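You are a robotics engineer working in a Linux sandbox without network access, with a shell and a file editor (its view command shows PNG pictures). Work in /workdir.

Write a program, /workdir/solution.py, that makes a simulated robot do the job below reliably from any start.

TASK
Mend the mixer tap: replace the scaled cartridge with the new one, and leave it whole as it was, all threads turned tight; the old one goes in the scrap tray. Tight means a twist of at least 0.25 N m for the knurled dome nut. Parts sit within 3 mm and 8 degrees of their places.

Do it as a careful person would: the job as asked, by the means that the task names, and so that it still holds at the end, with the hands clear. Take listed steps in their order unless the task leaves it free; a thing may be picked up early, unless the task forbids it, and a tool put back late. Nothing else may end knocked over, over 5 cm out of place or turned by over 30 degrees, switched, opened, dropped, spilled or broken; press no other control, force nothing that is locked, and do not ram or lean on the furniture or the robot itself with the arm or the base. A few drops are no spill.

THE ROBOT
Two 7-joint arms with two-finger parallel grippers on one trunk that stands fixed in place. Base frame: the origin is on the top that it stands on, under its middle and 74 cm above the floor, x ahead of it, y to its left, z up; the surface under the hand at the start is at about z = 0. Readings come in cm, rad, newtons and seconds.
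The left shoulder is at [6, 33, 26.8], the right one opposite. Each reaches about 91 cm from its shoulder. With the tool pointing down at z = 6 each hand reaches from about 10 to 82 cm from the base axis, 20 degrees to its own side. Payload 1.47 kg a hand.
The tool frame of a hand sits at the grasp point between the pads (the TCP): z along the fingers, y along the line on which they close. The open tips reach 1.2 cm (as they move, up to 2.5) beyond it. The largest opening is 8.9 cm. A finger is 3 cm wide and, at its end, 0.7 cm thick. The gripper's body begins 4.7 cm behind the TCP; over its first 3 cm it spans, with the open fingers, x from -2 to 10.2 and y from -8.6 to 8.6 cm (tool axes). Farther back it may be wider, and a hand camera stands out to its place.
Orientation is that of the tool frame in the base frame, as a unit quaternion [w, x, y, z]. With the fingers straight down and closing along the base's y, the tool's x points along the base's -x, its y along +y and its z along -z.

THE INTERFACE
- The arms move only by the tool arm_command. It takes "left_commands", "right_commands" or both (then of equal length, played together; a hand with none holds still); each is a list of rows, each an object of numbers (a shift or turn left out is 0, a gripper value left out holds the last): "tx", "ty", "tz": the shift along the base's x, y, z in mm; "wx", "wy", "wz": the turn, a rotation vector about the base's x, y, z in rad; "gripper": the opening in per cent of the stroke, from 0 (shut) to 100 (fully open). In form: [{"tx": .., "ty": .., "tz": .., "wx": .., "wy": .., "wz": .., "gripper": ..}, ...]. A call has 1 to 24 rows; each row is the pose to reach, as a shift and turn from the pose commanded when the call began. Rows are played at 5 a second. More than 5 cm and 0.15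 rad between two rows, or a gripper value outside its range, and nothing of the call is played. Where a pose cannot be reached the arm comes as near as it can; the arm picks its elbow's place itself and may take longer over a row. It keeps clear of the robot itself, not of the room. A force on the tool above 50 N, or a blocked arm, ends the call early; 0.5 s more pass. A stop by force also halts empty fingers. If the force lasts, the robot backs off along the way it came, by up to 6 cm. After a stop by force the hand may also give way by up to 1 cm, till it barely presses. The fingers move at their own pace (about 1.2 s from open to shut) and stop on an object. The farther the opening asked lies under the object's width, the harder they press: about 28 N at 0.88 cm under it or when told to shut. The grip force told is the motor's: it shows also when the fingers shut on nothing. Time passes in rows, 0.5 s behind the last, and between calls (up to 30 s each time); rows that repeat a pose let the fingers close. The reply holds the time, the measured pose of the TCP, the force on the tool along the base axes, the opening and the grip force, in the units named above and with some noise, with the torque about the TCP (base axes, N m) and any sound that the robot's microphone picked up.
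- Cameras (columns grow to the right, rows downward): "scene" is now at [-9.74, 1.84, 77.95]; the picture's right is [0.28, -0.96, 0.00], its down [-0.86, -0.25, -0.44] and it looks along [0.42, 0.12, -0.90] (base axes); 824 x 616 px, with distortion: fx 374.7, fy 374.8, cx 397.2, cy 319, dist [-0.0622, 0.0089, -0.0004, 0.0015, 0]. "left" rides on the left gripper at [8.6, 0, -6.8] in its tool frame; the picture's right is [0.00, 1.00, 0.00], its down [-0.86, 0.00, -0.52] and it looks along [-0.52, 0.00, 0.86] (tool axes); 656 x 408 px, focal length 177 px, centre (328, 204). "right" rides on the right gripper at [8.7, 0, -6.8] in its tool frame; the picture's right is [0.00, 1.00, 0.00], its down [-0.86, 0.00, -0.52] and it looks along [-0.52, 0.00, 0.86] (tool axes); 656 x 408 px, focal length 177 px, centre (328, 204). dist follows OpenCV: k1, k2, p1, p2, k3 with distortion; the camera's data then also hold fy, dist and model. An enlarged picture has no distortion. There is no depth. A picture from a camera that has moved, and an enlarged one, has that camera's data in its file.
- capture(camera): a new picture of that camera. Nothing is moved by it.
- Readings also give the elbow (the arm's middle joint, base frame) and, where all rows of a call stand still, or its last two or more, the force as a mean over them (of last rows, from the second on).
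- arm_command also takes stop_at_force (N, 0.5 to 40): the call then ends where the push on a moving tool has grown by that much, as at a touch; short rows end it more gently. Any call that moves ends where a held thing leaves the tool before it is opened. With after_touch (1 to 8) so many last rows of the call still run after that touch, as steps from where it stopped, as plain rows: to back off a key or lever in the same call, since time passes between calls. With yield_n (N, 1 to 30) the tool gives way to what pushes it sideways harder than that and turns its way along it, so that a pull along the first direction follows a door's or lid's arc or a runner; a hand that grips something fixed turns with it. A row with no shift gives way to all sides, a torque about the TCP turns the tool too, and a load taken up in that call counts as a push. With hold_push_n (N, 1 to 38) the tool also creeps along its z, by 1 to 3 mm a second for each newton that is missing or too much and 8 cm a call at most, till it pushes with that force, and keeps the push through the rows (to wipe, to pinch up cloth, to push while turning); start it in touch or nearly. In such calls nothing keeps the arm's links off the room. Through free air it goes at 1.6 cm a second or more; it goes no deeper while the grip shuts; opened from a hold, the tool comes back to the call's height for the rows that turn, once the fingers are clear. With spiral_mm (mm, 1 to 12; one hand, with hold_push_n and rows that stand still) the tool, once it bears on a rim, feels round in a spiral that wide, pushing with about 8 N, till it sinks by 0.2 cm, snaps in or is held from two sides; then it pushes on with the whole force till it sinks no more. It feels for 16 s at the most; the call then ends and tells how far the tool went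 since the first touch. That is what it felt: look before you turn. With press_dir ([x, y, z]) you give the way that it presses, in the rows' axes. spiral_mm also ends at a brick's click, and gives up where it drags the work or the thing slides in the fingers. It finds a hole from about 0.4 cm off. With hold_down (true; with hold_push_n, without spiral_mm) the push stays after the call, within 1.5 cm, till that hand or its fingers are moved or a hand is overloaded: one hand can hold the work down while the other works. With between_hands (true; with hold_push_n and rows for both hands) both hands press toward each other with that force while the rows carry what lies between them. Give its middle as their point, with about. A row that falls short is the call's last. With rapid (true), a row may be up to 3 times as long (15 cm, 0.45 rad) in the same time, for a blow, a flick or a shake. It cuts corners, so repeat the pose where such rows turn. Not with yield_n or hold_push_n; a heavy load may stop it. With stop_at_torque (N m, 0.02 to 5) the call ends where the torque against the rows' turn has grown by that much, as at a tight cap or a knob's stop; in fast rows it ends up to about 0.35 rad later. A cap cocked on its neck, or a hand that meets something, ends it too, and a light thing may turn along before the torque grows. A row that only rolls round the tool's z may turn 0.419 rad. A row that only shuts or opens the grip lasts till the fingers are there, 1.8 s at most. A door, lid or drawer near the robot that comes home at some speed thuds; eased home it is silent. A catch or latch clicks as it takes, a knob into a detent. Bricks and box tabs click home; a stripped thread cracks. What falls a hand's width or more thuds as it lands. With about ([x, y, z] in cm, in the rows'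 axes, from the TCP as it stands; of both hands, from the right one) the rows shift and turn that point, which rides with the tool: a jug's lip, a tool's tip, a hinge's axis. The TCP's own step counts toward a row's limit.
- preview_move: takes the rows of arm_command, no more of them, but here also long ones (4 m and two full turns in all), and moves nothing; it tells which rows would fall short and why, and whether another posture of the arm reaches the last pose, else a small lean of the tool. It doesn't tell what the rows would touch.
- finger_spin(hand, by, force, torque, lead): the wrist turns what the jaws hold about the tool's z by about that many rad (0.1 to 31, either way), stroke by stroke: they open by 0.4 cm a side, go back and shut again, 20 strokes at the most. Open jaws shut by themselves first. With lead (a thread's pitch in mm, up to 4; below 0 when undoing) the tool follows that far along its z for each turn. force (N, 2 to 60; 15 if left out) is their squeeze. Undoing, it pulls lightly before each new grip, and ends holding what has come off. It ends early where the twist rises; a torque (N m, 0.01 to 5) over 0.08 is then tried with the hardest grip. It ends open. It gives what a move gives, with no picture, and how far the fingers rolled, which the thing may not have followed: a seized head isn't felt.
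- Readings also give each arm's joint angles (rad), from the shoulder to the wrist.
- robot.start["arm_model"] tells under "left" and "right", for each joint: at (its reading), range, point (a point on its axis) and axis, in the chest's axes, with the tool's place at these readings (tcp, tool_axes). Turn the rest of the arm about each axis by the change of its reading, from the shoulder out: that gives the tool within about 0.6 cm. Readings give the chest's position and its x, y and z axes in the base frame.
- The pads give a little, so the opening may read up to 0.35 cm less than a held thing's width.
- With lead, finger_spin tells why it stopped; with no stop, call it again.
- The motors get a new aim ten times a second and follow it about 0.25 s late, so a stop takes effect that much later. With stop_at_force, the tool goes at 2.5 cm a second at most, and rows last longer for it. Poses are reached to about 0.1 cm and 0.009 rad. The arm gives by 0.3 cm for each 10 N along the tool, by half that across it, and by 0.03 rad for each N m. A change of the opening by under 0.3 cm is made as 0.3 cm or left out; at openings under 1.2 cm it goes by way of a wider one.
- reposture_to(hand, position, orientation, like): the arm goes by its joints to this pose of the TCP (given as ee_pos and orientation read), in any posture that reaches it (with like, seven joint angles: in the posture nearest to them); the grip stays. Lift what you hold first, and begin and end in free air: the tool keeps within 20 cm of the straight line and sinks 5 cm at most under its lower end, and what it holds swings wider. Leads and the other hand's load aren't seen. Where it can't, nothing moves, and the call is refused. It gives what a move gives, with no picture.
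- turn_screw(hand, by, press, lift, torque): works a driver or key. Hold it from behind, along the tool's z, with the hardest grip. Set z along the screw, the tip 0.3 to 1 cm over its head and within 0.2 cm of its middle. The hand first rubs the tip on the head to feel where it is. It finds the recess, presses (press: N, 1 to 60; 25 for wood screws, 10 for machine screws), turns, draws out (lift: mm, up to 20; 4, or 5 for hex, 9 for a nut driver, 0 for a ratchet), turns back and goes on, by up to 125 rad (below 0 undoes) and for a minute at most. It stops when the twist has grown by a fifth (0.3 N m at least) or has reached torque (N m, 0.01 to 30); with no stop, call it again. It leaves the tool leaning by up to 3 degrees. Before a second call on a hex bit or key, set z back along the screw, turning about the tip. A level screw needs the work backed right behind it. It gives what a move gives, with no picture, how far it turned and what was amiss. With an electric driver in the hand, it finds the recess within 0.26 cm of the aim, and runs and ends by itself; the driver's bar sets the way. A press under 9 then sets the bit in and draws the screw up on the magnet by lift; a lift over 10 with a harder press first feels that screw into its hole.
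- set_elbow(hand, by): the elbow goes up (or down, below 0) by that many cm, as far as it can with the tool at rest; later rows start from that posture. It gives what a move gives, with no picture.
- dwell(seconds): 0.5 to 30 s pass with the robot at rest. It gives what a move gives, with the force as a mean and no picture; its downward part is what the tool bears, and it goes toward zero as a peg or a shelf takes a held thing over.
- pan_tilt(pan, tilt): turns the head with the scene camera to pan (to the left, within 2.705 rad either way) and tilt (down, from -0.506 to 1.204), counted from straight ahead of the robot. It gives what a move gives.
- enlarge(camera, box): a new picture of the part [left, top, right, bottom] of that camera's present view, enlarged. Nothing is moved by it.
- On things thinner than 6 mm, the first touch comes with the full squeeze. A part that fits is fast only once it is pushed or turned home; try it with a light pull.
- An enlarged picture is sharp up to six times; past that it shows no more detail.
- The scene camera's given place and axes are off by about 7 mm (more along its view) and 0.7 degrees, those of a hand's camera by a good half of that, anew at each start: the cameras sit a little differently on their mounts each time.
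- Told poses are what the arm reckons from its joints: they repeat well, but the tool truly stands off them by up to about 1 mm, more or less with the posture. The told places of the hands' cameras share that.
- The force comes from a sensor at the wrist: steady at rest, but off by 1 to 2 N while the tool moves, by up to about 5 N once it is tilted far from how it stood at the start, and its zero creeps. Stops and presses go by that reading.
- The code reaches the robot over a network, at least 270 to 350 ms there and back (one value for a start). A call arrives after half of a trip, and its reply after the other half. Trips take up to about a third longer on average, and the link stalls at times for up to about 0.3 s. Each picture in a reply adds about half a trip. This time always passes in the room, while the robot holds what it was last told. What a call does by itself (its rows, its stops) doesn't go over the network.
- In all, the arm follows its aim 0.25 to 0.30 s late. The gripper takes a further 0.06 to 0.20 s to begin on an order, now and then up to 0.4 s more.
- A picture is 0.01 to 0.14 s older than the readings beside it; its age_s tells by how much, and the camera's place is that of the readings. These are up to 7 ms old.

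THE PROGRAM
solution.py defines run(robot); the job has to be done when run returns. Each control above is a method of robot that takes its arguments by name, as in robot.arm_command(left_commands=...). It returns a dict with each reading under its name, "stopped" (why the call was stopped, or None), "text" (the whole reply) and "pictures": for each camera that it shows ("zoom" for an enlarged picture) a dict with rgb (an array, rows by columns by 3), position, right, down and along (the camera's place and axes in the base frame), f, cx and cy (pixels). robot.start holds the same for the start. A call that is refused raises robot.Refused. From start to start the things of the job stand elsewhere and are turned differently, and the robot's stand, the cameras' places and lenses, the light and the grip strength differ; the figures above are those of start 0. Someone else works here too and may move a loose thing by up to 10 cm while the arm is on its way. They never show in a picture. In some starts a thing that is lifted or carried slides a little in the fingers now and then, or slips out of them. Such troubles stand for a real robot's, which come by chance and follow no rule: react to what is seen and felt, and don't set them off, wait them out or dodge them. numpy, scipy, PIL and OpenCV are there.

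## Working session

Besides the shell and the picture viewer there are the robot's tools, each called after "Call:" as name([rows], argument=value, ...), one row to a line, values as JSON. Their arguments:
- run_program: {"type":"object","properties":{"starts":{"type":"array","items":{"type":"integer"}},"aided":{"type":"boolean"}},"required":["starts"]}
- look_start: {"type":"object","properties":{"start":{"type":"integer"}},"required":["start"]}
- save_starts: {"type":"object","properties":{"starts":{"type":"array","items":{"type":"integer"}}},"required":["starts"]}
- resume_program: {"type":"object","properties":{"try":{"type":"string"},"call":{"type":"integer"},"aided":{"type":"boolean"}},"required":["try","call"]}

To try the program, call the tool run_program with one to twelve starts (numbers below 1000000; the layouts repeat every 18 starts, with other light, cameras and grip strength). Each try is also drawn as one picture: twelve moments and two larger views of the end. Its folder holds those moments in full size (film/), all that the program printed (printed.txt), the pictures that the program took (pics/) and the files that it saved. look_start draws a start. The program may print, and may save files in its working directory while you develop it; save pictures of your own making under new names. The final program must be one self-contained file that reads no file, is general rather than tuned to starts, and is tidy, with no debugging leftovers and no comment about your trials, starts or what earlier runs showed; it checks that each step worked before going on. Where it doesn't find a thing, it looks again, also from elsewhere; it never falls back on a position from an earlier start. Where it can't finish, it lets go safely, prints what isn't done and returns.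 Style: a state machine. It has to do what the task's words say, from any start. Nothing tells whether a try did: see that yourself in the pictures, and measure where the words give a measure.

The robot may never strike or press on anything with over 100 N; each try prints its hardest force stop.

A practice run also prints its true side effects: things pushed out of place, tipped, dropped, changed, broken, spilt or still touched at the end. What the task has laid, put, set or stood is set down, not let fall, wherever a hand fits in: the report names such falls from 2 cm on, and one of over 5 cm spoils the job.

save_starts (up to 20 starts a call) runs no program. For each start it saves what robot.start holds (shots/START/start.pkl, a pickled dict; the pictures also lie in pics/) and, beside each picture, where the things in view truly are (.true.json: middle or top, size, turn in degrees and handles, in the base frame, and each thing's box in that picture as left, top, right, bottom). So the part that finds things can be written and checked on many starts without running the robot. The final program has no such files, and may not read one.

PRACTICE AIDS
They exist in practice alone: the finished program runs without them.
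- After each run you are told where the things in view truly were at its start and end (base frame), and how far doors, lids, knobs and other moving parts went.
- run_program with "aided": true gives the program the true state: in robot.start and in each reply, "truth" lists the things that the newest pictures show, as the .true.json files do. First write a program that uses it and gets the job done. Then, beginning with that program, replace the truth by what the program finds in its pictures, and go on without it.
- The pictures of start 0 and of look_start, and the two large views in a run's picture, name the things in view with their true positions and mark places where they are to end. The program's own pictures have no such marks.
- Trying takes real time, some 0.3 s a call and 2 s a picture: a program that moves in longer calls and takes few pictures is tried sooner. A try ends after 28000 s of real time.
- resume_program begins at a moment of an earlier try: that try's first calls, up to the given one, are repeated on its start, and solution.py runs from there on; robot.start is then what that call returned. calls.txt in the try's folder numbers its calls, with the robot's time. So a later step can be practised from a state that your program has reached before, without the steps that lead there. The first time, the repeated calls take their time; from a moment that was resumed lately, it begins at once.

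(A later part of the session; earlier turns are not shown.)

```bash
cd /workdir; cat src/a_geom.py src/b_arm.py src/c_parts.py
```

```text
"""Replace the cartridge of a mixer tap.

Lengths are in cm, angles in rad, forces in N. A pose is a 4 x 4 matrix in the
base frame. The origin of a part lies on its axis, at its foot; the spout of the
tap and the handle of the lever point along their -y.
"""
import itertools
from collections import Counter
from functools import cached_property
from typing import NamedTuple

import cv2
import numpy as np
from scipy import ndimage
from scipy.optimize import least_squares
from scipy.spatial import ConvexHull
from scipy.spatial.transform import Rotation


class Setback(Exception):
    """A step did not work out; the job takes stock and tries again."""


# ---------------------------------------------------------------- poses

def shift(x=0.0, y=0.0, z=0.0):
    pose = np.eye(4)
    pose[:3, 3] = x, y, z
    return pose


def turn(x=0.0, y=0.0, z=0.0):
    pose = np.eye(4)
    pose[:3, :3] = cv2.Rodrigues(np.array([x, y, z], float))[0]
    return pose


def standing(x, y, z=0.0, yaw=0.0):
    return shift(x, y, z) @ turn(z=yaw)


def inverse(pose):
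    return np.linalg.inv(pose)


def carry(pose, points):
    return np.asarray(points, float) @ pose[:3, :3].T + pose[:3, 3]


def place_of(pose):
    return pose[:3, 3].copy()


def rotvec_of(pose):
    return Rotation.from_matrix(pose[:3, :3]).as_rotvec()


def yaw_of(pose):
    return np.arctan2(pose[1, 0], pose[0, 0])


def tilt_of(pose):
    return np.arccos(np.clip(pose[2, 2], -1.0, 1.0))


def apart(a, b):
    """Distance and angle between two poses."""
    return np.linalg.norm(a[:3, 3] - b[:3, 3]), np.linalg.norm(rotvec_of(inverse(a) @ b))


def blend(a, b, share):
    pose = turn(*share * rotvec_of(b @ inverse(a))) @ a
    pose[:3, 3] = a[:3, 3] + share * (b[:3, 3] - a[:3, 3])
    return pose


def wrapped(angle, period=2 * np.pi):
    return (angle + period / 2) % period - period / 2


def unit(vectors):
    return vectors / np.maximum(np.linalg.norm(vectors, axis=-1, keepdims=True), 1e-9)


def straight(start, goal, step=3.0):
    """Poses on the way from one pose to another, short enough for rows."""
    distance, angle = apart(start, goal)
    count = int(max(1, np.ceil(distance / step - 0.01), np.ceil(angle / 0.13)))
    return [blend(start, goal, (i + 1) / count) for i in range(count)]


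def cheapest(options):
    """The choices of some (cost, choice) pairs in the order of their costs; a cost of None rules one out."""
    return [choice for _, choice in sorted((pair for pair in options if pair[0] is not None), key=lambda pair: pair[0])]


DOWN = turn(x=np.pi)


# ---------------------------------------------------------------- shapes

class Solid:
    """The convex hull of some points."""

    def __init__(self, points):
        self.corners = np.array(points, float)
        bounds = np.c_[np.r_[np.eye(3), -np.eye(3)], np.r_[-self.corners.max(0), self.corners.min(0)]]
        planes = np.unique(np.round(np.r_[ConvexHull(self.corners).equations, bounds], 5), axis=0)
        self.normals, self.offsets = planes[:, :3], planes[:, 3]

    def distance(self, points):
        """A lower bound of the distance from the surface; below 0 inside."""
        return (points @ self.normals.T + self.offsets).max(-1)

    def entry(self, eye, points, skin=0.0):
        """The share of the way from the eye to each point at which the solid begins, else inf."""
        outside = self.normals @ eye + self.offsets + skin
        rate = (points - eye) @ self.normals.T
        share = -outside / np.where(np.abs(rate) < 1e-9, 1e-9, rate)
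        enters = np.where(rate <= -1e-9, share, 0.0).max(1)
        leaves = np.where(rate > -1e-9, share, np.inf).min(1)
        return np.where(enters < leaves, enters, np.inf)


def circle(radius, z=0.0, count=32):
    angles = np.arange(count) * 2 * np.pi / count
    return np.c_[radius * np.cos(angles), radius * np.sin(angles), np.full(count, z)]


def lathe(*profile):
    return Solid(np.vstack([circle(radius, z) for radius, z in profile]))


def grid(xs, ys, zs):
    return np.array(list(itertools.product(xs, ys, zs)), float)


def block(xs, ys, zs):
    return Solid(grid(xs, ys, zs))


def beam(*sections):
    """A bar along y; each section is (y, half width, bottom, top)."""
    return Solid([(x, y, z) for y, half, bottom, top in sections for x in (-half, half) for z in (bottom, top)])


def ring(radius, z, x=0.0, y=0.0, count=36):
    """A closed line whose sides touch a level circle."""
    corners = circle(radius / np.cos(np.pi / count), z, count) + [x, y, 0]
    return np.r_[corners, corners[:1]]


def frame_of(xs, ys, z):
    """A closed line round a level rectangle."""
    return [(xs[i], ys[j], z) for i, j in ((0, 0), (1, 0), (1, 1), (0, 1), (0, 0))]


class Shape:
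    """A thing as solids, and what a camera sees of it: creases, round sides and spots of colour."""

    def __init__(self, solids, creases=(), barrels=(), spots=(), spacing=0.35, spot_depth=0.0):
        self.solids, self.barrels, self.spacing = list(solids), list(barrels), spacing
        self.creases, self.spots, self.spot_depth = list(creases), list(spots), spot_depth
        points, tangents = [np.zeros((0, 3))], [np.zeros((0, 3))]
        for line in self.creases:
            for a, b in zip(np.array(line[:-1], float), np.array(line[1:], float)):
                count = max(1, round(np.linalg.norm(b - a) / spacing))
                points.append(a + np.outer((np.arange(count) + 0.5) / count, b - a))
                tangents.append(np.tile(unit(b - a), (count, 1)))
        self.points, self.tangents = np.vstack(points), np.vstack(tangents)
        self.corners = np.vstack([solid.corners for solid in self.solids])
        self.middle = (self.corners.min(0) + self.corners.max(0)) / 2
        self.radius = np.linalg.norm(self.corners - self.middle, axis=1).max()
        outline = np.r_[self.corners[::5], self.points[::6]]
        self.balls = np.c_[outline, np.zeros(len(outline))]

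    def gap(self, points, radii, enough=6.0):
        """The least distance of some balls in the thing's own frame, as far as it is small."""
        near = np.linalg.norm(points - self.middle, axis=1) - radii < self.radius + enough
        if not near.any():
            return enough
        return min(enough, *((solid.distance(points[near]) - radii[near]).min() for solid in self.solids))

    def grounded(self, pose):
        """A pose moved so that the thing touches level ground, with its middle over the origin."""
        return shift(*-carry(pose, self.middle)[:2], -carry(pose, self.corners)[:, 2].min()) @ pose

    def hides(self, eye, points, depth=0.0):
        """Which points the thing hides from an eye, all in its own frame, if it is clear to some depth."""
        return np.any([solid.entry(eye, points, skin=0.04 + depth) < 1 for solid in self.solids], axis=0)

    def seen_spots(self, eye):
        return [(colour, points[~self.hides(eye, points, self.spot_depth)]) for colour, points in self.spots]

    def edges(self, eye):
        """Points and directions of the edges that an eye sees, all in the thing's own frame."""
        points, tangents = [self.points], [self.tangents]
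        away, bearing = np.hypot(*eye[:2]), np.arctan2(eye[1], eye[0])
        for (radius, low, high), side in itertools.product(self.barrels, (-1, 1)):
            if away > 1.1 * radius:
                angle = bearing + side * np.arccos(radius / away)
                heights = np.arange(low + self.spacing / 2, high, self.spacing)
                points.append(np.array([(radius * np.cos(angle), radius * np.sin(angle), z) for z in heights]))
                tangents.append(np.tile([0.0, 0.0, 1.0], (len(heights), 1)))
        points, tangents = np.vstack(points), np.vstack(tangents)
        seen = ~self.hides(eye, points)
        return points[seen], tangents[seen]


# ---------------------------------------------------------------- arms

STROKE = 8.9
ROLL_LIMIT = 2.75
ROWS_PER_CALL = 20


def tip_reach(opening):
    """How far the finger tips stand beyond the TCP: they swing forward as they shut."""
    return np.sqrt(5.47 ** 2 - (3.5 - (STROKE - opening) / 2) ** 2) - 3.0


def finger_balls(opening):
    """The two fingers with their links as balls (x, y, z, radius) in the tool frame."""
    one = [(x * half, out, -back, radius)
           for half, out, back, radius in ((0.6, 0.35, 0.4, 0.4), (0.8, 0.4, 1.1, 0.45), (1.0, 0.4, 1.8, 0.45),
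                                           (1.0, 0.6, 2.6, 0.65), (0.8, 0.9, 3.5, 0.9), (0.7, 1.2, 4.7, 1.1),
                                           (0.5, 2.6, 6.1, 1.5))
           for x in (-1, 0, 1)]
    one = np.array(one) + [0, opening / 2, tip_reach(opening), 0]
    return np.r_[one, one * [1, -1, 1, 1]]


PALM_BALLS = np.array([
    (0, -3.2, -7, 2.5), (0, 0, -7, 2.5), (0, 3.2, -7, 2.5), (0, -2.4, -11, 3.9), (0, 2.4, -11, 3.9),
    (0, -5.8, -14.5, 1.9), (0, 5.8, -14.5, 1.9), (0, 0, -15, 4.5), (0, 0, -20, 4.6), (0, 0, -25, 5.6),
    (8.7, 0, -6.9, 2.3), (6.7, 0, -9, 1.4), (4.8, 0, -11, 1.4), (-4.4, 0, -10.5, 3.0)])


def moved_balls(pose, balls):
    return np.c_[carry(pose, balls[:, :3]), balls[:, 3]]


def ball_gap(some, others):
    return (np.linalg.norm(some[:, None, :3] - others[:, :3], axis=2) - some[:, 3:] - others[:, 3]).min()


def hand_balls(opening):
    return np.r_[finger_balls(opening), PALM_BALLS]


class Link:
    """Passes calls to the robot; keeps the newest readings, the sounds heard and the pictures that still hold."""

    def __init__(self, robot):
        self.robot, self.now = robot, robot.start
        self.pictures = dict(robot.start["pictures"])
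        self.sounds = []

    def call(self, name, **arguments):
        try:
            reply = getattr(self.robot, name)(**arguments)
        except self.robot.Refused as refusal:
            raise Setback(f"{name} was refused: {refusal}") from refusal
        if name not in ("capture", "enlarge", "preview_move"):
            self.now, self.pictures = reply, {}
        self.sounds += [line for line in reply["text"].splitlines() if line.startswith("heard")]
        return reply

    def heard(self, sound):
        return any(sound in line for line in self.sounds)


class Arm:
    """One arm: its readings, its kinematics and its moves."""

    def __init__(self, link, side):
        self.link, self.side = link, side
        model = link.now["arm_model"][side]
        chest = np.array(link.now["chest position"])
        self.rest = np.array(model["at"])
        self.limits = np.array(model["range"])
        self.axes = unit(np.array(model["axis"]))
        self.pivots = np.array(model["point"]) + chest
        self.rest_tool = self.pose
        self.shoulder = self.pivots[0]
        self.sense = np.sign(self.axes[0, 2])
        self.aim = self.pose
        self.held, self.hold = None, None

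    def reading(self, name):
        return np.array(self.link.now[f"{self.side}_{name}"], float)

    @property
    def pose(self):
        pose = shift(*self.reading("ee_pos"))
        pose[:3, :3] = Rotation.from_quat(np.roll(self.reading("orientation"), -1)).as_matrix()
        return pose

    @property
    def opening(self):
        return float(self.reading("grip_width"))

    @property
    def force(self):
        return self.reading("ft_force")

    @property
    def load_pose(self):
        """Where the held part is."""
        return self.pose @ inverse(self.hold.tool)

    def polar(self, point):
        """Distance and bearing of a point from the arm's foot."""
        x, y = np.asarray(point)[:2] - self.shoulder[:2]
        return np.hypot(x, y), np.arctan2(y, x)

    def roll(self, tool):
        """The wrist's roll from its middle, where the camera faces away from the arm's foot."""
        return wrapped(yaw_of(tool) - self.polar(tool[:3, 3] - 25 * tool[:3, 2])[1])

    def forward(self, joints):
        """The tool's pose and each joint's axis and pivot at these joint angles."""
        chain, axes, pivots = np.eye(4), [], []
        for axis, pivot, angle in zip(self.axes, self.pivots, joints - self.rest):
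            axes.append(chain[:3, :3] @ axis)
            pivots.append(carry(chain, pivot))
            chain = chain @ shift(*pivot) @ turn(*axis * angle) @ shift(*-pivot)
        return chain @ self.rest_tool, np.array(axes), np.array(pivots)

    def posture(self, tool):
        """The joint angles with the elbow on top that reach a pose, or None."""
        upper, fore, bend, kink = 29.77, 35.12, 0.177, 0.223
        wrist = tool[:3, 3] - 24.7 * tool[:3, 2]
        reach, bearing = self.polar(wrist)
        out, up = reach - 7.6, wrist[2] - self.shoulder[2]
        span = np.clip(np.hypot(out, up), 12.0, 64.0)
        lift = np.arctan2(out, up) - bend - np.arccos((upper ** 2 + span ** 2 - fore ** 2) / (2 * upper * span))
        elbow = np.pi + bend + kink - np.arccos((upper ** 2 + fore ** 2 - span ** 2) / (2 * upper * fore))
        joints = np.array([self.sense * bearing, lift, 0, elbow, 0, np.pi - lift - elbow, -self.sense * self.roll(tool)])
        free = [0, 1, 3, 4, 5, 6]
        for _ in range(20):
            pose, axes, pivots = self.forward(joints)
            miss = np.r_[tool[:3, 3] - pose[:3, 3], 20 * rotvec_of(tool @ inverse(pose))]
            if np.linalg.norm(miss) < 0.03:
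                inside = (joints > self.limits[:, 0] + 0.05) & (joints < self.limits[:, 1] - 0.05)
                return joints if inside.all() and abs(joints[6]) < ROLL_LIMIT and joints[3] > 0.7 else None
            rates = np.c_[np.cross(axes, pose[:3, 3] - pivots), 20 * axes][free]
            step = np.linalg.solve(rates @ rates.T + 0.3 * np.eye(6), rates @ miss)
            joints[free] += step / max(1.0, np.abs(step).max() / 0.4)
        return None

    def link_balls(self, joints):
        """The upper arm and the forearm as balls; their housings stand out sideways at the joints."""
        _, axes, pivots = self.forward(joints)
        upper = [pivots[1] + share * (pivots[2] - pivots[1]) + self.sense * inward * axes[1]
                 for share, inward in ((0, 0), (0, 7.5), (0.3, 7), (0.45, 2), (0.7, 0), (0.9, 0))]
        sleeve = pivots[4] - axes[4] * np.sign(axes[4] @ (pivots[4] - pivots[3])) * 20
        fore = [pivots[3] + share * (sleeve - pivots[3]) + self.sense * inward * axes[3]
                for share, inward in ((0, 1), (0, -6.5), (0.5, -6.5), (1, -6))] + list(np.linspace(sleeve, pivots[4], 4))
        centres = np.array(upper + fore + [pivots[5] + 5.5 * self.sense * axes[5]])
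        return np.c_[centres, np.full(len(centres), 5.8)]

    def foot_balls(self):
        return np.c_[np.linspace(self.shoulder * [1, 1, 0], self.shoulder, 7), [6.6, 5.5, 5.3, 5.3, 5.5, 5.8, 5.8]]

    def balls(self):
        """The whole arm with its hand as it stands."""
        hand = moved_balls(self.pose, hand_balls(self.opening))
        return np.r_[self.foot_balls(), self.link_balls(self.reading("joint angles")), hand]

    def end_balls(self, opening):
        """The hand and its load in the tool frame."""
        load = [moved_balls(inverse(self.hold.tool), SHAPES[self.held].balls)] if self.held else []
        return np.vstack([hand_balls(opening), *load])

    def rows(self, poses, opening=None):
        rows, turned = [], np.zeros(3)
        for pose in poses:
            short = rotvec_of(pose @ inverse(self.aim))
            turned = min((short + laps * 2 * np.pi * unit(short) for laps in (0, -1, 1)),
                         key=lambda way: np.linalg.norm(way - turned))
            step = np.r_[10 * (pose[:3, 3] - self.aim[:3, 3]), turned]
            rows.append(dict(zip(("tx", "ty", "tz", "wx", "wy", "wz"), step.tolist())))
            if opening is not None:
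                rows[-1]["gripper"] = float(np.clip(100 * opening / STROKE, 0, 100))
        return {f"{self.side}_commands": rows}

    def can_follow(self, poses):
        """Asks the robot whether it can go through these poses without meeting itself."""
        chosen = np.unique(np.linspace(0, len(poses) - 1, 24).round().astype(int))
        reply = self.link.call("preview_move", **self.rows([poses[i] for i in chosen]))
        return "fall short" not in reply["text"]

    def play(self, poses, opening=None, **options):
        """Plays poses as rows; tells why the arm stopped early, or None."""
        for first in range(0, len(poses), ROWS_PER_CALL):
            batch = poses[first:first + ROWS_PER_CALL]
            reply = self.link.call("arm_command", **self.rows(batch, opening), **options)
            if reply["stopped"] or "hold_push_n" in options:
                self.aim = self.pose
                return reply["stopped"]
            self.aim = batch[-1]
        return None

    def line(self, goal, step=3.0, **options):
        """Moves the tool straight to a pose; tells why it stopped early, or None."""
        return self.play(straight(self.aim, goal, step), **options)

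    def grip(self, opening):
        self.play([self.aim], opening)

    def force_at_rest(self):
        self.play([self.aim] * 3)
        return self.force

    def settle(self, slack):
        """Takes the usual posture, in steps so small that the tool swings out by less than the slack."""
        now, usual = self.reading("joint angles"), self.posture(self.aim)
        if usual is None or (np.abs(usual - now).max() < 0.08 and np.allclose(self.pose, self.aim, atol=0.08)):
            return
        count = int(np.sqrt(apart(self.forward((now + usual) / 2)[0], self.aim)[0] / slack)) + 1
        quaternion = np.roll(Rotation.from_matrix(self.aim[:3, :3]).as_quat(), 1)
        for like in np.linspace(now, usual, count + 1)[1:] if count < 5 else []:
            self.link.call("reposture_to", hand=self.side, position=self.aim[:3, 3].tolist(),
                           orientation=quaternion.tolist(), like=like.tolist())
        if apart(self.pose, self.aim)[0] > 0.3:
            self.aim = self.pose


# ---------------------------------------------------------------- the things of the job

PARTS = ("lever", "nut", "old", "new")
NAMES = {"lever": "lever", "nut": "dome nut", "old": "scaled cartridge", "new": "new cartridge",
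         "whole": "tap", "tray": "scrap tray", "leaflet": "leaflet"}
SEAT_HEIGHT = {"lever": 12.4, "nut": 9.6, "old": 7.7, "new": 7.7}
CLEAR_HEIGHT = {"lever": 14.2, "nut": 14.2, "old": 10.7, "new": 10.7}
PLATE_TOP, TRAY_FLOOR = 1.0, 0.4


def tap_shape():
    bolts = [ring(0.41, 1.3, x, y, count=12) for x in (-5.6, 5.6) for y in (-4.6, 4.6)]
    spout = [(-1.5, -3, 7.35), (-1.5, -12.3, 7.45), (1.5, -12.3, 7.45), (1.5, -3, 7.35)]
    plate = np.r_[grid((-6, -4.3, 4.3, 6), (-3, -1, 1, 3), [1]), grid((-4, -2, 0, 2, 4), (-5, 5), [1])]
    around = np.r_[grid((-8.5, 8.5), (-5, 0, 5), [0]), grid((-5, 0, 5), (-7.5, 7.5), [0])]
    return Shape([block((-7, 7), (-6, 6), (0, 1)), lathe((2.65, 1), (2.65, 9.5)), lathe((2.05, 9.5), (2.05, 10.7)),
                  beam((-2, 1.5, 5.2, 7.34), (-12.3, 1.5, 5.2, 7.45))],
                 bolts + [frame_of((-6.98, 6.98), (-5.98, 5.98), 0.97), spout, ring(2.65, 9.52), ring(2.04, 10.7)],
                 spots=[("navy", plate), ("green", around), ("bare", grid([0], np.arange(-11.5, -3.5), [7.45]))],
                 spacing=0.7)


def lever_shape():
    def on_handle(x, y, depth):
        return x, y, 2.56 - 0.1 * y - depth

    rims = [[on_handle(x, y, depth) for x, y in ((-1.04, -1.5), (-1.04, -8.7), (1.04, -8.7), (1.04, -1.5))]
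            for depth in (0.08, 0.65)]
    dots = [ring(0.28, 2.6, x, 0.39, count=12) for x in (-0.39, 0.39)]
    faces = [on_handle(0, y, depth) for y in np.arange(-8, -2.0) for depth in (0, 0.7)]
    return Shape([lathe((1.89, 0), (1.89, 2.22), (1.69, 2.56)), beam((-0.95, 1.04, 2.0, 2.58), (-8.7, 1.04, 2.78, 3.35))],
                 [ring(1.69, 2.56), ring(1.89, 0, count=18)] + dots + rims, [(1.89, 0.3, 2.2)],
                 [("bare", np.r_[faces, circle(1.2, 2.56, 6), circle(1.3, 0, 6)])], 0.45)


def nut_shape():
    return Shape([lathe((2.62, 0), (2.62, 1.75), (2.36, 2.3), (1.22, 2.56))],
                 [ring(1.22, 2.56), ring(2.36, 2.3, count=48), ring(2.62, 1.14), ring(2.62, 0), ring(2.1, 0)],
                 [(2.62, 0, 1.75)], [("bare", np.r_[circle(1.8, 2.44, 12), circle(2.35, 0, 12)])])


def cartridge_shape(body_colour, stem_colour):
    square = [(-0.5, -0.5), (0.5, -0.5), (0.5, 0.5), (-0.5, 0.5)]
    stem = [[(x, y, 4.25), (x, y, 6.3)] for x, y in square] + [frame_of((-0.35, 0.35), (-0.49, 0.49), 6.49)]
    lugs = [[(side * x, y, z) for x, y in ((1.73, -0.2), (2.0, -0.2), (2.0, 0.2), (1.73, 0.2))]
            for side in (-1, 1) for z in (2.46, 3.1)]
    lugs += [[(x, y, 2.46), (x, y, 3.1)] for x in (-2.0, 2.0) for y in (-0.2, 0.2)]
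    body = np.r_[circle(1.45, 0.8, 10), circle(1.45, 1.8, 10), circle(1.45, 2.9, 8), circle(1.0, 0.28, 4)]
    top = np.r_[circle(0.86, 3.8, 6), circle(0.22, 5.5, 4), circle(0.1, 6.2, 3)]
    return Shape([lathe((1.73, 0), (1.73, 3.15)), lathe((1.14, 3.15), (1.14, 4.1), (1.04, 4.25)),
                  Solid(np.r_[grid((-0.5, 0.5), (-0.5, 0.5), (4.25, 6.3)), grid((-0.35, 0.35), (-0.49, 0.49), [6.49])]),
                  block((-2.0, 2.0), (-0.2, 0.2), (2.46, 3.1))],
                 [ring(1.73, 0), ring(1.73, 3.15), ring(1.14, 3.15), ring(1.12, 4.18, count=24)] + stem + lugs,
                 [(1.73, 0, 3.15), (1.14, 3.15, 4.1)], [(body_colour, body), (stem_colour, top)],
                 spacing=0.25, spot_depth=0.28)


def tray_shape():
    around = np.r_[grid((-7.7, 7.7), (-4, 0, 4), [0]), grid((-4, 0, 4), (-6.7, 6.7), [0])]
    sides = [[(x, -4.3, 3), (x, 4.3, 3)] for x in (-6.5, 6.5)] + [[(-5.3, y, 3), (5.3, y, 3)] for y in (-5.5, 5.5)]
    walls = [block(xs, (-5.5, 5.5), (0, 3)) for xs in ((-6.5, -6), (6, 6.5))]
    walls += [block((-6.5, 6.5), ys, (0, 3)) for ys in ((-5.5, -5), (5, 5.5))]
    return Shape(walls + [block((-6.5, 6.5), (-5.5, 5.5), (0, TRAY_FLOOR))], sides,
                 spots=[("red", grid((-5.6, -2, 2, 5.6), (-4.6, -1.5, 1.5, 4.6), [3])), ("green", around)], spacing=0.8)


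def leaflet_shape():
    def on_face(spots):
        return np.array([(u, -9.65 + 0.494 * v, 0.87 * v) for u, v in spots])

    border = on_face([(-21, 0), (21, 0), (21, 30.45), (-21, 30.45), (-21, 0)])
    paper = on_face([(u, v) for u in (-20, -7, 7, 20) for v in (1, 7, 13.5, 20, 26)] + [(0, 29), (10, 29), (19, 29)])
    print_ = on_face([(-17, 18), (-12, 18), (-4, 4), (1, 4), (9.5, 3.5), (9.5, 9.5), (13, 3.5), (13, 9.5)])
    return Shape([Solid([(x, y, z) for x in (-21, 21) for y, z in ((-9.65, 0), (5.4, 26.5), (9.65, 0))])], [border],
                 spots=[("pale", paper), ("dark", print_), ("green", grid(np.arange(-20, 21, 5), [-12.5], [0]))],
                 spacing=2.0)


def whole_shape(tap, nut, lever):
    """The tap with its nut and lever on."""
    pieces = ((tap, shift()), (nut, shift(z=SEAT_HEIGHT["nut"])), (lever, shift(z=SEAT_HEIGHT["lever"])))
    return Shape([Solid(carry(pose, solid.corners)) for shape, pose in pieces for solid in shape.solids],
                 [carry(pose, line) for shape, pose in pieces for line in shape.creases], (),
                 [(colour, carry(pose, points)) for shape, pose in (pieces[0], pieces[2]) for colour, points in shape.spots])


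def rests(shape, tilts, yaws):
    """The poses in which a thing may lie on level ground, with its middle over the origin."""
    return [shape.grounded(turn(z=yaw) @ tilt) for tilt in tilts for yaw in np.radians(yaws)]


SHAPES = {"tap": tap_shape(), "lever": lever_shape(), "nut": nut_shape(), "old": cartridge_shape("bare", "bare"),
          "new": cartridge_shape("blue", "pale"), "tray": tray_shape(), "leaflet": leaflet_shape()}
SHAPES["whole"] = whole_shape(SHAPES["tap"], SHAPES["nut"], SHAPES["lever"])
ALL_ROUND = range(0, 360, 10)
UPRIGHT = {name: rests(SHAPES[name], [shift()], yaws) for name, yaws in (
    ("whole", ALL_ROUND), ("tray", range(0, 180, 10)), ("leaflet", range(-200, 21, 6)), ("lever", ALL_ROUND),
    ("nut", [0]), ("old", range(0, 180, 20)), ("new", range(0, 180, 20)))}
TOPPLED = {"lever": rests(SHAPES["lever"], [turn(x=0.098) @ turn(y=angle) for angle in (-np.pi / 2, np.pi / 2)]
                          + [turn(x=-0.08) @ turn(y=np.pi)], ALL_ROUND),
           "nut": rests(SHAPES["nut"], [turn(x=np.pi)], [0]) + rests(SHAPES["nut"], [turn(x=np.pi / 2)], ALL_ROUND),
           "old": rests(SHAPES["old"], [turn(x=np.pi / 2)], ALL_ROUND),
           "new": rests(SHAPES["new"], [turn(x=np.pi / 2)], ALL_ROUND)}
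RESTS = {name: poses + TOPPLED.get(name, []) for name, poses in UPRIGHT.items()}
ALIKE_TURNS = {name: np.radians(turns) for name, turns in (
    ("lever", [0]), ("nut", range(0, 360, 15)), ("old", [0, 180]), ("new", [0, 180]), ("tray", [0, 180]))}
PERIOD = {"lever": 2 * np.pi, "nut": 1e-3, "old": np.pi, "new": np.pi}
CAMERA_MAST = [block((-10, 8), (-2.5, 2.5), (7, 11)), lathe((5.5, 0), (5.5, 8)),
               Solid(np.r_[circle(2.5, 10) - [3, 0, 0], circle(2.5, 45) - [11, 0, 0]])]
```

```bash
cd /workdir; cat src/d_vision.py src/f_eyes.py
```

```text
# ---------------------------------------------------------------- pictures

DIRECTIONS = 8


def ramp(values, zero, one):
    return np.clip((values - zero) / (one - zero), 0, 1)


def camera_pose(picture):
    pose = shift(*picture["position"])
    pose[:3, :3] = Rotation.from_matrix(np.c_[picture["right"], picture["down"], picture["along"]]).as_matrix()
    return pose


class View:
    """A picture with its camera."""

    def __init__(self, picture, correction=np.eye(4), told=None):
        self.rgb = picture["rgb"]
        self.told = camera_pose(picture) if told is None else told
        self.focal = np.array([picture["f"], picture.get("fy", picture["f"])], float)
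        self.centre = np.array([picture["cx"], picture["cy"]]) - 0.5
        self.dist = np.array(picture.get("dist", np.zeros(5)), float)
        self.size = np.array(self.rgb.shape[1::-1])
        self.correct(correction)

    def correct(self, correction):
        """Moves the camera by what is known of the error of its mount."""
        self.camera = self.told @ correction
        self.eye = place_of(self.camera)

    def project(self, points):
        local = (np.asarray(points, float) - self.eye) @ self.camera[:3, :3]
        flat = np.clip(local[..., :2] / np.maximum(local[..., 2:], 1e-3), -2.5, 2.5)
        square = flat[..., :1] ** 2 + flat[..., 1:] ** 2
        return self.centre + self.focal * flat * (1 + square * (self.dist[0] + square * self.dist[1]))

    def scale(self, point):
        """Pixels per cm at a point."""
        return self.focal[0] / max((point - self.eye) @ self.camera[:3, 2], 3.0)

    def shows(self, pixels, border=0):
        return ((pixels >= border) & (pixels <= self.size - 1 - border)).all(-1)

    def on_level(self, pixels, z):
        """Where the rays through some pixels meet a level plane."""
        seen = (np.asarray(pixels, float) - self.centre) / self.focal
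        flat = seen
        for _ in range(5):
            square = (flat ** 2).sum(-1, keepdims=True)
            flat = seen / (1 + square * (self.dist[0] + square * self.dist[1]))
        rays = np.concatenate([flat, np.ones_like(flat[..., :1])], -1) @ self.camera[:3, :3].T
        return self.eye + rays * (z - self.eye[2]) / np.minimum(rays[..., 2:], -1e-3)

    def sample(self, image, pixels):
        """Values of an image of this view's size at some pixels."""
        flat = np.asarray(pixels, np.float32).reshape(-1, 2)
        padded = np.r_[flat, np.zeros((-len(flat) % 512, 2), np.float32)].reshape(-1, 512, 2)
        values = cv2.remap(image, padded[..., 0], padded[..., 1], cv2.INTER_LINEAR, borderMode=cv2.BORDER_REPLICATE)
        return values.reshape((-1,) + image.shape[2:])[:len(flat)].reshape(np.shape(pixels)[:-1] + image.shape[2:])

    def normals(self, points, tangents):
        """The directions in the picture across some edges."""
        along = unit(self.project(points + 0.01 * tangents) - self.project(points))
        return along[:, ::-1] * [1, -1]

    @cached_property
    def colours(self):
        """How much each pixel has of each colour, with the green mat as the standard of light and tint."""
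        red, green, blue = np.log(cv2.GaussianBlur(self.rgb, (0, 0), 0.8).astype(np.float32) + 6).transpose(2, 0, 1)
        leafy, warm = 2 * green - red - blue, red - blue
        mat = (leafy > 0.27) & (np.abs(warm) < 0.35)
        tint, level = (np.median(warm[mat]), np.median(green[mat])) if mat.mean() > 0.01 else (0.0, 4.6)
        warm, light = warm - tint, green - level
        grassy = ramp(leafy, 0.16, 0.28) * ramp(np.abs(warm), 0.4, 0.25)
        ruddy = ramp(-leafy, 0.4, 0.7) * ramp(warm, 0.5, 0.8)
        navy = ramp(-warm, 0.08, 0.2) * ramp(-warm, 0.9, 0.7) * ramp(leafy, 0.25, 0.12) * ramp(light, 0.4, 0.1)
        ground = np.minimum(grassy + ruddy + navy, 1)
        return {"green": grassy, "red": ruddy, "navy": navy, "ground": ground, "bare": 1 - ground,
                "blue": ramp(-warm, 0.5, 0.8),
                "pale": ramp(np.abs(leafy), 0.22, 0.12) * ramp(np.abs(warm), 0.4, 0.25) * ramp(light, -0.3, 0.1),
                "dark": (1 - grassy) * ramp(light, 0.2, -0.2)}

    @cached_property
    def gradients(self):
        """The products of the picture's gradients, in units of a faint edge."""
        smooth = cv2.GaussianBlur(np.log(self.rgb.astype(np.float32) + 25), (0, 0), 1.0)
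        across, down = cv2.Sobel(smooth, -1, 1, 0) / 8, cv2.Sobel(smooth, -1, 0, 1) / 8
        products = np.dstack([(across * across).sum(2), (across * down).sum(2), (down * down).sum(2)])
        return products / (0.02 + 2 * np.sqrt(np.median(products[..., 0] + products[..., 2]))) ** 2


def contrast(products, normals):
    """How clear an edge across some normals is, from 0 to 1."""
    x, y = normals[..., 0], normals[..., 1]
    across = products[..., 0] * x * x + 2 * products[..., 1] * x * y + products[..., 2] * y * y
    along = products[..., 0] + products[..., 2] - across
    strength = np.maximum(np.sqrt(np.maximum(across, 0)) - 1.5 * np.sqrt(np.maximum(along, 0)), 0)
    return strength / (strength + 1)


def moved(pose, motion, frame):
    """A pose after a small shift and turn along the axes of a frame."""
    return frame @ shift(*motion[:3]) @ turn(*motion[3:]) @ inverse(frame) @ pose


class Trace:
    """The edges of a thing that a view should show, and what the picture has within some reach of them."""

    def __init__(self, view, shape, pose, hidden, reach):
        points, tangents = shape.edges(carry(inverse(pose), view.eye))
        placed = carry(pose, points)
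        seen = view.shows(view.project(placed), 4) & ~hidden(view, placed)
        self.view, self.points = view, points[seen]
        self.pixels = view.project(placed[seen])
        self.normals = view.normals(placed[seen], tangents[seen] @ pose[:3, :3].T)
        self.scale = view.scale(carry(pose, shape.middle))
        self.noise = 2.0 + 0.03 * self.scale
        self.half = int(np.clip(np.ceil(2 * reach * self.scale), 6, 240))
        self.ladder = 0.5 * np.arange(-self.half, self.half + 1)
        self.strength = np.zeros((0, len(self.ladder)))
        if seen.any():
            rungs = self.pixels[:, None] + self.ladder[:, None] * self.normals[:, None]
            self.strength = contrast(view.sample(view.gradients, rungs), self.normals[:, None])

    def offsets(self, pose):
        """How many pixels across themselves the edges move when the thing has another pose."""
        return ((self.view.project(carry(pose, self.points)) - self.pixels) * self.normals).sum(1)

    def agreement(self, offsets, slack):
        """The sum of the contrast met with each column of offsets."""
        width = max(1.0, 2 * slack * self.scale)
        near = ndimage.gaussian_filter1d(ndimage.maximum_filter1d(self.strength, 2 * int(width / 2) + 1), width / 2)
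        rungs = np.clip(np.round(2 * offsets).astype(int) + self.half, 0, 2 * self.half)
        return np.take_along_axis(near, rungs, 1).sum(0)

    def nearest(self, offsets, slack):
        """The offsets and contrasts of the best edges near some offsets."""
        width = max(1.2, slack * self.scale)
        crests = np.where(self.strength >= ndimage.maximum_filter1d(self.strength, 3), self.strength, 0)
        merit = crests * np.exp(-0.5 * ((self.ladder - offsets[:, None]) / width) ** 2)
        return self.ladder[merit.argmax(1)], merit.max(1)


class Fit:
    """The pose at which a shape's edges best match a view, and the share of them that is then met.

    The spread tells how far the first pose may be off, along and about the axes of a frame.
    """

    def __init__(self, shape, view, pose, spread, hidden, frame=None):
        frame = shift(*carry(pose, shape.middle)) if frame is None else frame
        spread = np.maximum(spread, 1e-4)
        prior, motion = np.diag(spread ** -2.0), np.zeros(6)
        draws = np.random.default_rng(0).normal(size=(6, 1500))
        reach = 2 * max(spread[:3].max(), spread[3:].max() * shape.radius, 0.05)
        while True:
            self.pose = moved(pose, motion, frame)
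            trace = Trace(view, shape, self.pose, hidden, 1.5 * reach)
            self.count, self.support = len(trace.points), 0.0
            if self.count < 12:
                return
            if reach < 0.04:
                break
            rates = np.column_stack([trace.offsets(moved(pose, motion + step, frame)) / 1e-3
                                     for step in 1e-3 * np.eye(6)])
            stiffness = rates.T @ rates / self.count / (trace.scale * reach / 2.5) ** 2
            steps = np.linalg.cholesky(np.linalg.inv(stiffness + prior)) @ draws
            merits = trace.agreement(rates @ steps, reach / 6) / self.count
            step = steps[:, np.argmax(merits - 0.002 * (((motion + steps.T) / spread) ** 2).sum(1))]
            for _ in range(2):
                targets, weights = trace.nearest(rates @ step, reach / 6)
                weighted = rates.T * (weights / trace.noise) ** 2
                step = np.linalg.solve(prior + weighted @ rates, weighted @ targets - prior @ motion)
            motion, reach = motion + step, reach / 2.5
        self.support = float(ramp(trace.nearest(np.zeros(self.count), 0.05)[1], 0.2, 0.5).mean())


def best_fit(shape, view, starts, spreads, hidden, merit, frame=None):
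    """The best fit from some starts with the first spread, or with a wider one where that is clearly better."""
    best = max((Fit(shape, view, start, spreads[0], hidden, frame) for start in starts), key=merit)
    for spread in spreads[1:]:
        freer = Fit(shape, view, best.pose, spread, hidden, frame)
        if merit(freer) > merit(best) + 0.06:
            best = freer
    return best


class Search:
    """Tries a shape at many places and turns in one view, by its colours and edges."""

    def __init__(self, view, shape, hidden):
        self.view, self.shape = view, shape
        columns, rows = np.meshgrid(*(np.arange(1.5, size, 4) for size in view.size))
        covered = hidden(view, view.on_level(np.c_[columns.ravel(), rows.ravel()], 1.5)).reshape(rows.shape)
        self.open = cv2.resize(1 - covered.astype(np.float32), tuple(view.size))
        self.open[[0, -1]] = self.open[:, [0, -1]] = 0
        self.colours = {colour: share * self.open for colour, share in view.colours.items()}
        angles = np.arange(DIRECTIONS) * np.pi / DIRECTIONS
        self.edges = np.float32([contrast(view.gradients, normal) for normal in np.c_[np.cos(angles), np.sin(angles)]])

    def guesses(self, rests, places, step, count):
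        """The most likely poses on some places that lie a step apart, as (score, pose)."""
        view, shape = self.view, self.shape
        span, height = 0.5 * shape.radius, min(0.5 * shape.middle[2], 2.0)
        inside, outside = (view.sample(self.colours[shape.spots[0][0]], view.project(places[:, None] + probes))
                           for probes in (grid(*[np.linspace(-span, span, 5)] * 2, [height]),
                                          circle(shape.radius + 1.5, height, 16)))
        votes = inside.mean(1) * (1 - outside.mean(1)) ** 4
        found = []
        while len(found) < count and votes.max(initial=0) > 0.03:
            distances = np.linalg.norm(places - places[votes.argmax()], axis=1)
            found.append(self.best_in(rests, places[distances < 0.6 * shape.radius + 1.0], step)[0])
            votes[distances < 0.6 * shape.radius + 0.5] = 0
        return found

    def best_in(self, rests, places, step):
        """The best (score, pose) on some close places for each way of lying, the best first."""
        centre = places.mean(0)
        scale = self.view.scale(centre + self.shape.middle * [0, 0, 1])
        width = 2 * int(np.clip(round(0.6 * step * scale), 1, 30)) + 1
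        edges = np.array([cv2.dilate(each, np.ones((width, width), np.uint8)) * self.open for each in self.edges])
        found = []
        for rest in rests:
            pose, shifts = shift(*centre) @ rest, places - centre
            scores = self.outline(pose, shifts, edges) * self.tint(pose, shifts)
            found.append((scores.max(), shift(*places[scores.argmax()]) @ rest))
        kinds = {}
        for score, pose in sorted(found, key=lambda guess: -guess[0]):
            kinds.setdefault(round(tilt_of(pose)), (score, pose))
        return list(kinds.values())

    def mean(self, images, points, shifts, layers=0):
        """The mean of some images at some points, for each shift of them; it counts less where much is hidden."""
        columns, rows = np.clip(self.view.project(shifts[:, None] + points) + 0.5, 0, self.view.size - 1).astype(int).T
        return images[layers, rows, columns].sum(0) / np.maximum(self.open[rows, columns].sum(0), 0.6 * len(points))

    def outline(self, pose, shifts, edges):
        """How well some edge images agree with the shape at some shifts from a pose, from 0 to 1."""
        points, tangents = self.shape.edges(carry(inverse(pose), self.view.eye))
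        if len(points) < 8:
            return np.zeros(len(shifts))
        chosen = np.linspace(0, len(points) - 1, min(len(points), 70)).astype(int)
        points = carry(pose, points[chosen])
        normals = self.view.normals(points, tangents[chosen] @ pose[:3, :3].T)
        layers = np.round(np.arctan2(normals[:, 1], normals[:, 0]) / np.pi * DIRECTIONS).astype(int) % DIRECTIONS
        return self.mean(edges, points, shifts, layers[:, None])

    def tint(self, pose, shifts=np.zeros((1, 3))):
        """How well the colours agree with the shape at some shifts from a pose, from 0 to 1."""
        eye = carry(inverse(pose), self.view.eye)
        spots = [(colour, carry(pose, each)) for colour, each in self.shape.seen_spots(eye)]
        if not len(spots[0][1]):
            return np.zeros(len(shifts))
        if all(colour != "green" for colour, _ in spots):
            spots.append(("ground", self.around(pose)))
        shares = np.array([self.mean(self.colours[colour][None], each, shifts) for colour, each in spots if len(each)])
        return np.sqrt(shares.mean(0) * (0.2 + 0.8 * shares.min(0)))

    def around(self, pose):
        """Points on the ground that are seen just outside the shape."""
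        pixels = self.view.project(carry(pose, self.shape.corners))
        outward = circle(1.0, count=14)[:, :2]
        rim = pixels[(pixels @ outward.T).argmax(0)] + 0.8 * self.view.scale(place_of(pose)) * outward
        return self.view.on_level(rim, 0.0)


class Mat:
    """A map of where the table's green mat has been seen."""

    CELL, LOW, HIGH = 0.5, np.array([-20.0, -95.0]), np.array([100.0, 95.0])

    def __init__(self):
        xs, ys = (np.arange(low, high, self.CELL) for low, high in zip(self.LOW, self.HIGH))
        self.points = grid(xs, ys, [0]).reshape(len(xs), len(ys), 3)
        self.seen = np.zeros(self.points.shape[:2], bool)
        self.depth = np.zeros(self.seen.shape)
        bearings = np.radians(np.arange(-45, 46, 15))
        self.ahead = np.c_[np.cos(bearings), np.sin(bearings), 0 * bearings]
        self.limits = np.zeros(len(bearings))

    def add(self, view):
        pixels = view.project(self.points)
        green = (view.sample(view.colours["green"], pixels) > 0.9) & view.shows(pixels, 3)
        self.seen |= ndimage.binary_opening(green, iterations=4)
        labels, count = ndimage.label(self.seen)
        if count:
            table = labels == 1 + np.argmax(np.bincount(labels.ravel())[1:])
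            self.limits = (self.points[table] @ self.ahead.T).max(0)
            hull = cv2.convexHull(np.argwhere(table)[:, ::-1].astype(np.int32))
            inside = cv2.fillConvexPoly(np.zeros(table.shape, np.uint8), hull, 1)
            self.depth = ndimage.distance_transform_edt(np.pad(inside, 1))[1:-1, 1:-1] * self.CELL

    def room_ahead(self, points):
        """How far points lie before the mat's far edge, where a wall may stand."""
        return (self.limits - points @ self.ahead.T).min(1)

    def margin(self, points):
        """How far points lie inside the mat's edge."""
        cells = np.clip(np.round((points[..., :2] - self.LOW) / self.CELL), 0, np.array(self.depth.shape) - 1).astype(int)
        return self.depth[cells[..., 0], cells[..., 1]]

    def places(self, step, centre=(0, 0), radius=np.inf):
        """Points on the mat, a step apart."""
        every = max(1, round(step / self.CELL))
        points = self.points[::every, ::every][self.depth[::every, ::every] > 0]
        return points[np.linalg.norm(points[:, :2] - np.asarray(centre)[:2], axis=1) < radius]


# ---------------------------------------------------------------- seeing

CAMERAS = ("scene", "left", "right")
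SEARCH_STEP = {"leaflet": 2.0, "whole": 1.0, "tray": 1.0}
MISTAKEN_TURNS = {"old": range(30, 180, 30), "new": range(30, 180, 30), "tray": [90]}
CREDIBLE, CERTAIN = 0.45, 0.7


class Sighting(NamedTuple):
    merit: float
    pose: np.ndarray


class Eyes:
    """Takes pictures and measures the things in them."""

    def __init__(self, link, room):
        self.link, self.room = link, room
        self.arms = {arm.side: arm for arm in room.arms}
        self.first = dict(link.pictures)
        self.mounts = {side: inverse(arm.pose) @ camera_pose(self.first[side]) for side, arm in self.arms.items()}
        self.corrections = dict.fromkeys(CAMERAS, np.eye(4))
        self.calibrated = set()

    def wide(self, camera):
        if camera not in self.link.pictures:
            self.link.pictures[camera] = self.link.call("capture", camera=camera)["pictures"][camera]
        return View(self.link.pictures[camera], self.corrections[camera])

    def foreseen(self, side, tool):
        """The geometry of a hand camera's view with the tool at a pose."""
        return View(self.first[side], self.corrections[side], tool @ self.mounts[side])

    def close_up(self, camera, points, margin):
        """An enlarged view of some points with a margin round them."""
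        view = self.wide(camera) if camera == "scene" else self.foreseen(camera, self.arms[camera].pose)
        pixels = np.clip(view.project(points), 0, view.size)
        spans = np.ptp(pixels, axis=0) / 2 + margin * view.scale(points.mean(0))
        half = view.size * np.clip((spans / view.size).max(), 1 / 12, 0.5)
        if half[0] > 0.4 * view.size[0]:
            return self.wide(camera)
        centre = np.clip((pixels.max(0) + pixels.min(0)) / 2, half, view.size - half)
        reply = self.link.call("enlarge", camera=camera, box=np.r_[centre - half, centre + half].tolist())
        return View(reply["pictures"]["zoom"], self.corrections[camera])

    def examine(self, name, camera, guess):
        """What a close-up shows of a thing near a guess."""
        view = self.close_up(camera, carry(guess, SHAPES[name].corners), 2.0)
        sight = self.on_the_tap if name in PARTS and self.room.over_tap(guess) else self.on_the_table
        merit, pose = sight(name, view, guess)
        alike = [pose @ turn(z=angle) for angle in ALIKE_TURNS.get(name, [0])]
        return Sighting(merit, min(alike, key=lambda each: apart(each, guess)[1]))

    def on_the_table(self, name, view, guess):
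        shape, step, hidden = SHAPES[name], SEARCH_STEP.get(name, 0.5), self.room.hider(name)
        search = Search(view, shape, hidden)

        def merit(fit):
            return fit.support * search.tint(fit.pose)[0]

        offsets = step * np.arange(-4, 5)
        places = self.room.ground(carry(guess, shape.middle) + grid(offsets, offsets, [0]), name)
        starts = [pose for _, pose in search.best_in(RESTS[name], places, step)]
        level = (0.8 * step, 0.8 * step, 0.08 if name in PARTS else 0.2, 0.01, 0.01, 0.1)
        fit = best_fit(shape, view, starts, [level], hidden, merit)
        starts = [fit.pose @ turn(z=np.radians(angle)) for angle in (0, *MISTAKEN_TURNS.get(name, ()))]
        fit = best_fit(shape, view, starts, [level] + [(0.4, 0.4, 0.3, 0.15, 0.15, 0.1)] * (name in PARTS), hidden, merit)
        return Sighting(merit(fit), fit.pose)

    def on_the_tap(self, name, view, guess):
        def merit(fit):
            return fit.support ** 2 * min(1.0, fit.count / 50)

        slack = 0.02 if view.scale(place_of(guess)) > 20 else 0.5
        turns = {"lever": (0, -25, 25), "nut": [0]}.get(name, (0, 45, 90, 135))
        starts = [self.room.seat(name) @ standing(0, 0, height, np.radians(angle))
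                  for height in np.arange(0, 3.1, 0.75) for angle in turns]
        spreads = [(slack, slack, 0.35, 0, 0, 0.15), (0.2, 0.2, 0.2, 0.05, 0.05, 0.1), (0.4, 0.4, 0.4, 0.2, 0.2, 0.1)]
        fit = best_fit(SHAPES[name], view, starts, spreads, self.room.hider(name), merit)
        return Sighting(merit(fit), fit.pose)

    def seek(self, name, near):
        """The best sighting of a thing in the present views of all cameras; near is where it was last, or None."""
        step, guesses = SEARCH_STEP.get(name, 0.5), []
        places = self.room.ground(self.room.mat.places(step), name)
        for camera in CAMERAS:
            search = Search(self.wide(camera), SHAPES[name], self.room.hider(name))
            trust = 0.1 * (camera in self.calibrated) - 0.05 * (camera == "scene")
            guesses += [(-score - trust, (camera, pose))
                        for score, pose in search.guesses(RESTS[name], places, step, 5) if score > 0.25]
        best = Sighting(0.0, np.eye(4))
        if name in PARTS and near is not None and self.room.over_tap(near, 8):
            guesses += [(-1.0, (side, self.room.seat(name))) for side in self.calibrated]
        for camera, pose in cheapest(guesses)[:4]:
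            if best.merit < CERTAIN:
                best = max(best, self.examine(name, camera, pose), key=lambda sighting: sighting.merit)
        return best

    def shows_mat(self, side, points):
        """Whether a hand's camera sees the mat at those of some points that it can see."""
        view = self.wide(side)
        pixels = view.project(points)
        seen = view.shows(pixels) & ~self.room.hider()(view, points)
        return (view.sample(view.colours["green"], pixels)[seen] < 0.5).sum() < 0.12 * len(points)

    def measure_load(self, arm):
        """Measures how a part lies between the fingers; tells whether that could be seen."""
        name = arm.held
        view = self.close_up(arm.side, carry(arm.load_pose, SHAPES[name].corners), 1.5)
        tool = view.told @ inverse(self.mounts[arm.side])
        twist = 0.03 if name == "lever" else 0.0
        spreads = [(0.04, 0.02, 0.3, 0, 0.005, twist), (0.25, 0.04, 0.25, 0.01, 0.08, twist),
                   (0.5, 0.04, 0.5, 0.02, 0.25, twist)]
        fit = best_fit(SHAPES[name], view, [tool @ inverse(arm.hold.tool)], spreads, self.room.hider(name),
                       lambda fit: fit.support, tool @ shift(z=1.3))
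        if fit.support > CREDIBLE:
            arm.hold = arm.hold._replace(tool=inverse(fit.pose) @ tool)
        return fit.support > CREDIBLE

    def calibrate(self, side, shape, shots):
        """Finds the error of a camera's mount from some (view, hider) of the tap, and gives the tap's pose."""
        first = self.room.poses["tap"]
        poses = [Fit(shape, view, first, (1.0, 1.0, 0.5, 0.01, 0.01, 0.04), hidden).pose for view, hidden in shots]
        errors, spread = np.zeros(10), np.array([0.4, 0.4, 0.4, 0.01, 0.01, 0.01, 2.0, 2.0, 0.03, 0.1])

        def misses(trial):
            for trace in traces:
                trace.view.correct(shift(*trial[:3]) @ turn(*trial[3:6]))
            return np.concatenate([(trace.offsets(first @ standing(*trial[6:])) - targets) * weights * 4 / trace.noise
                                   for trace, (targets, weights) in zip(traces, matches)] + [trial / spread])

        for slack in (0.1, 0.08, 0.04):
            traces = [Trace(view, shape, pose, hidden, 4 * slack) for (view, hidden), pose in zip(shots, poses)]
            matches = [trace.nearest(np.zeros(len(trace.points)), slack) for trace in traces]
            errors = least_squares(misses, errors, x_scale=spread, loss="soft_l1").x
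            misses(errors)
            poses = [first @ standing(*errors[6:])] * len(shots)
        if ramp(np.concatenate([weights for _, weights in matches]), 0.2, 0.5).mean() < 0.55:
            raise Setback("the views of the tap do not agree")
        self.corrections[side] = shift(*errors[:3]) @ turn(*errors[3:6])
        self.calibrated.add(side)
        return poses[0]
```

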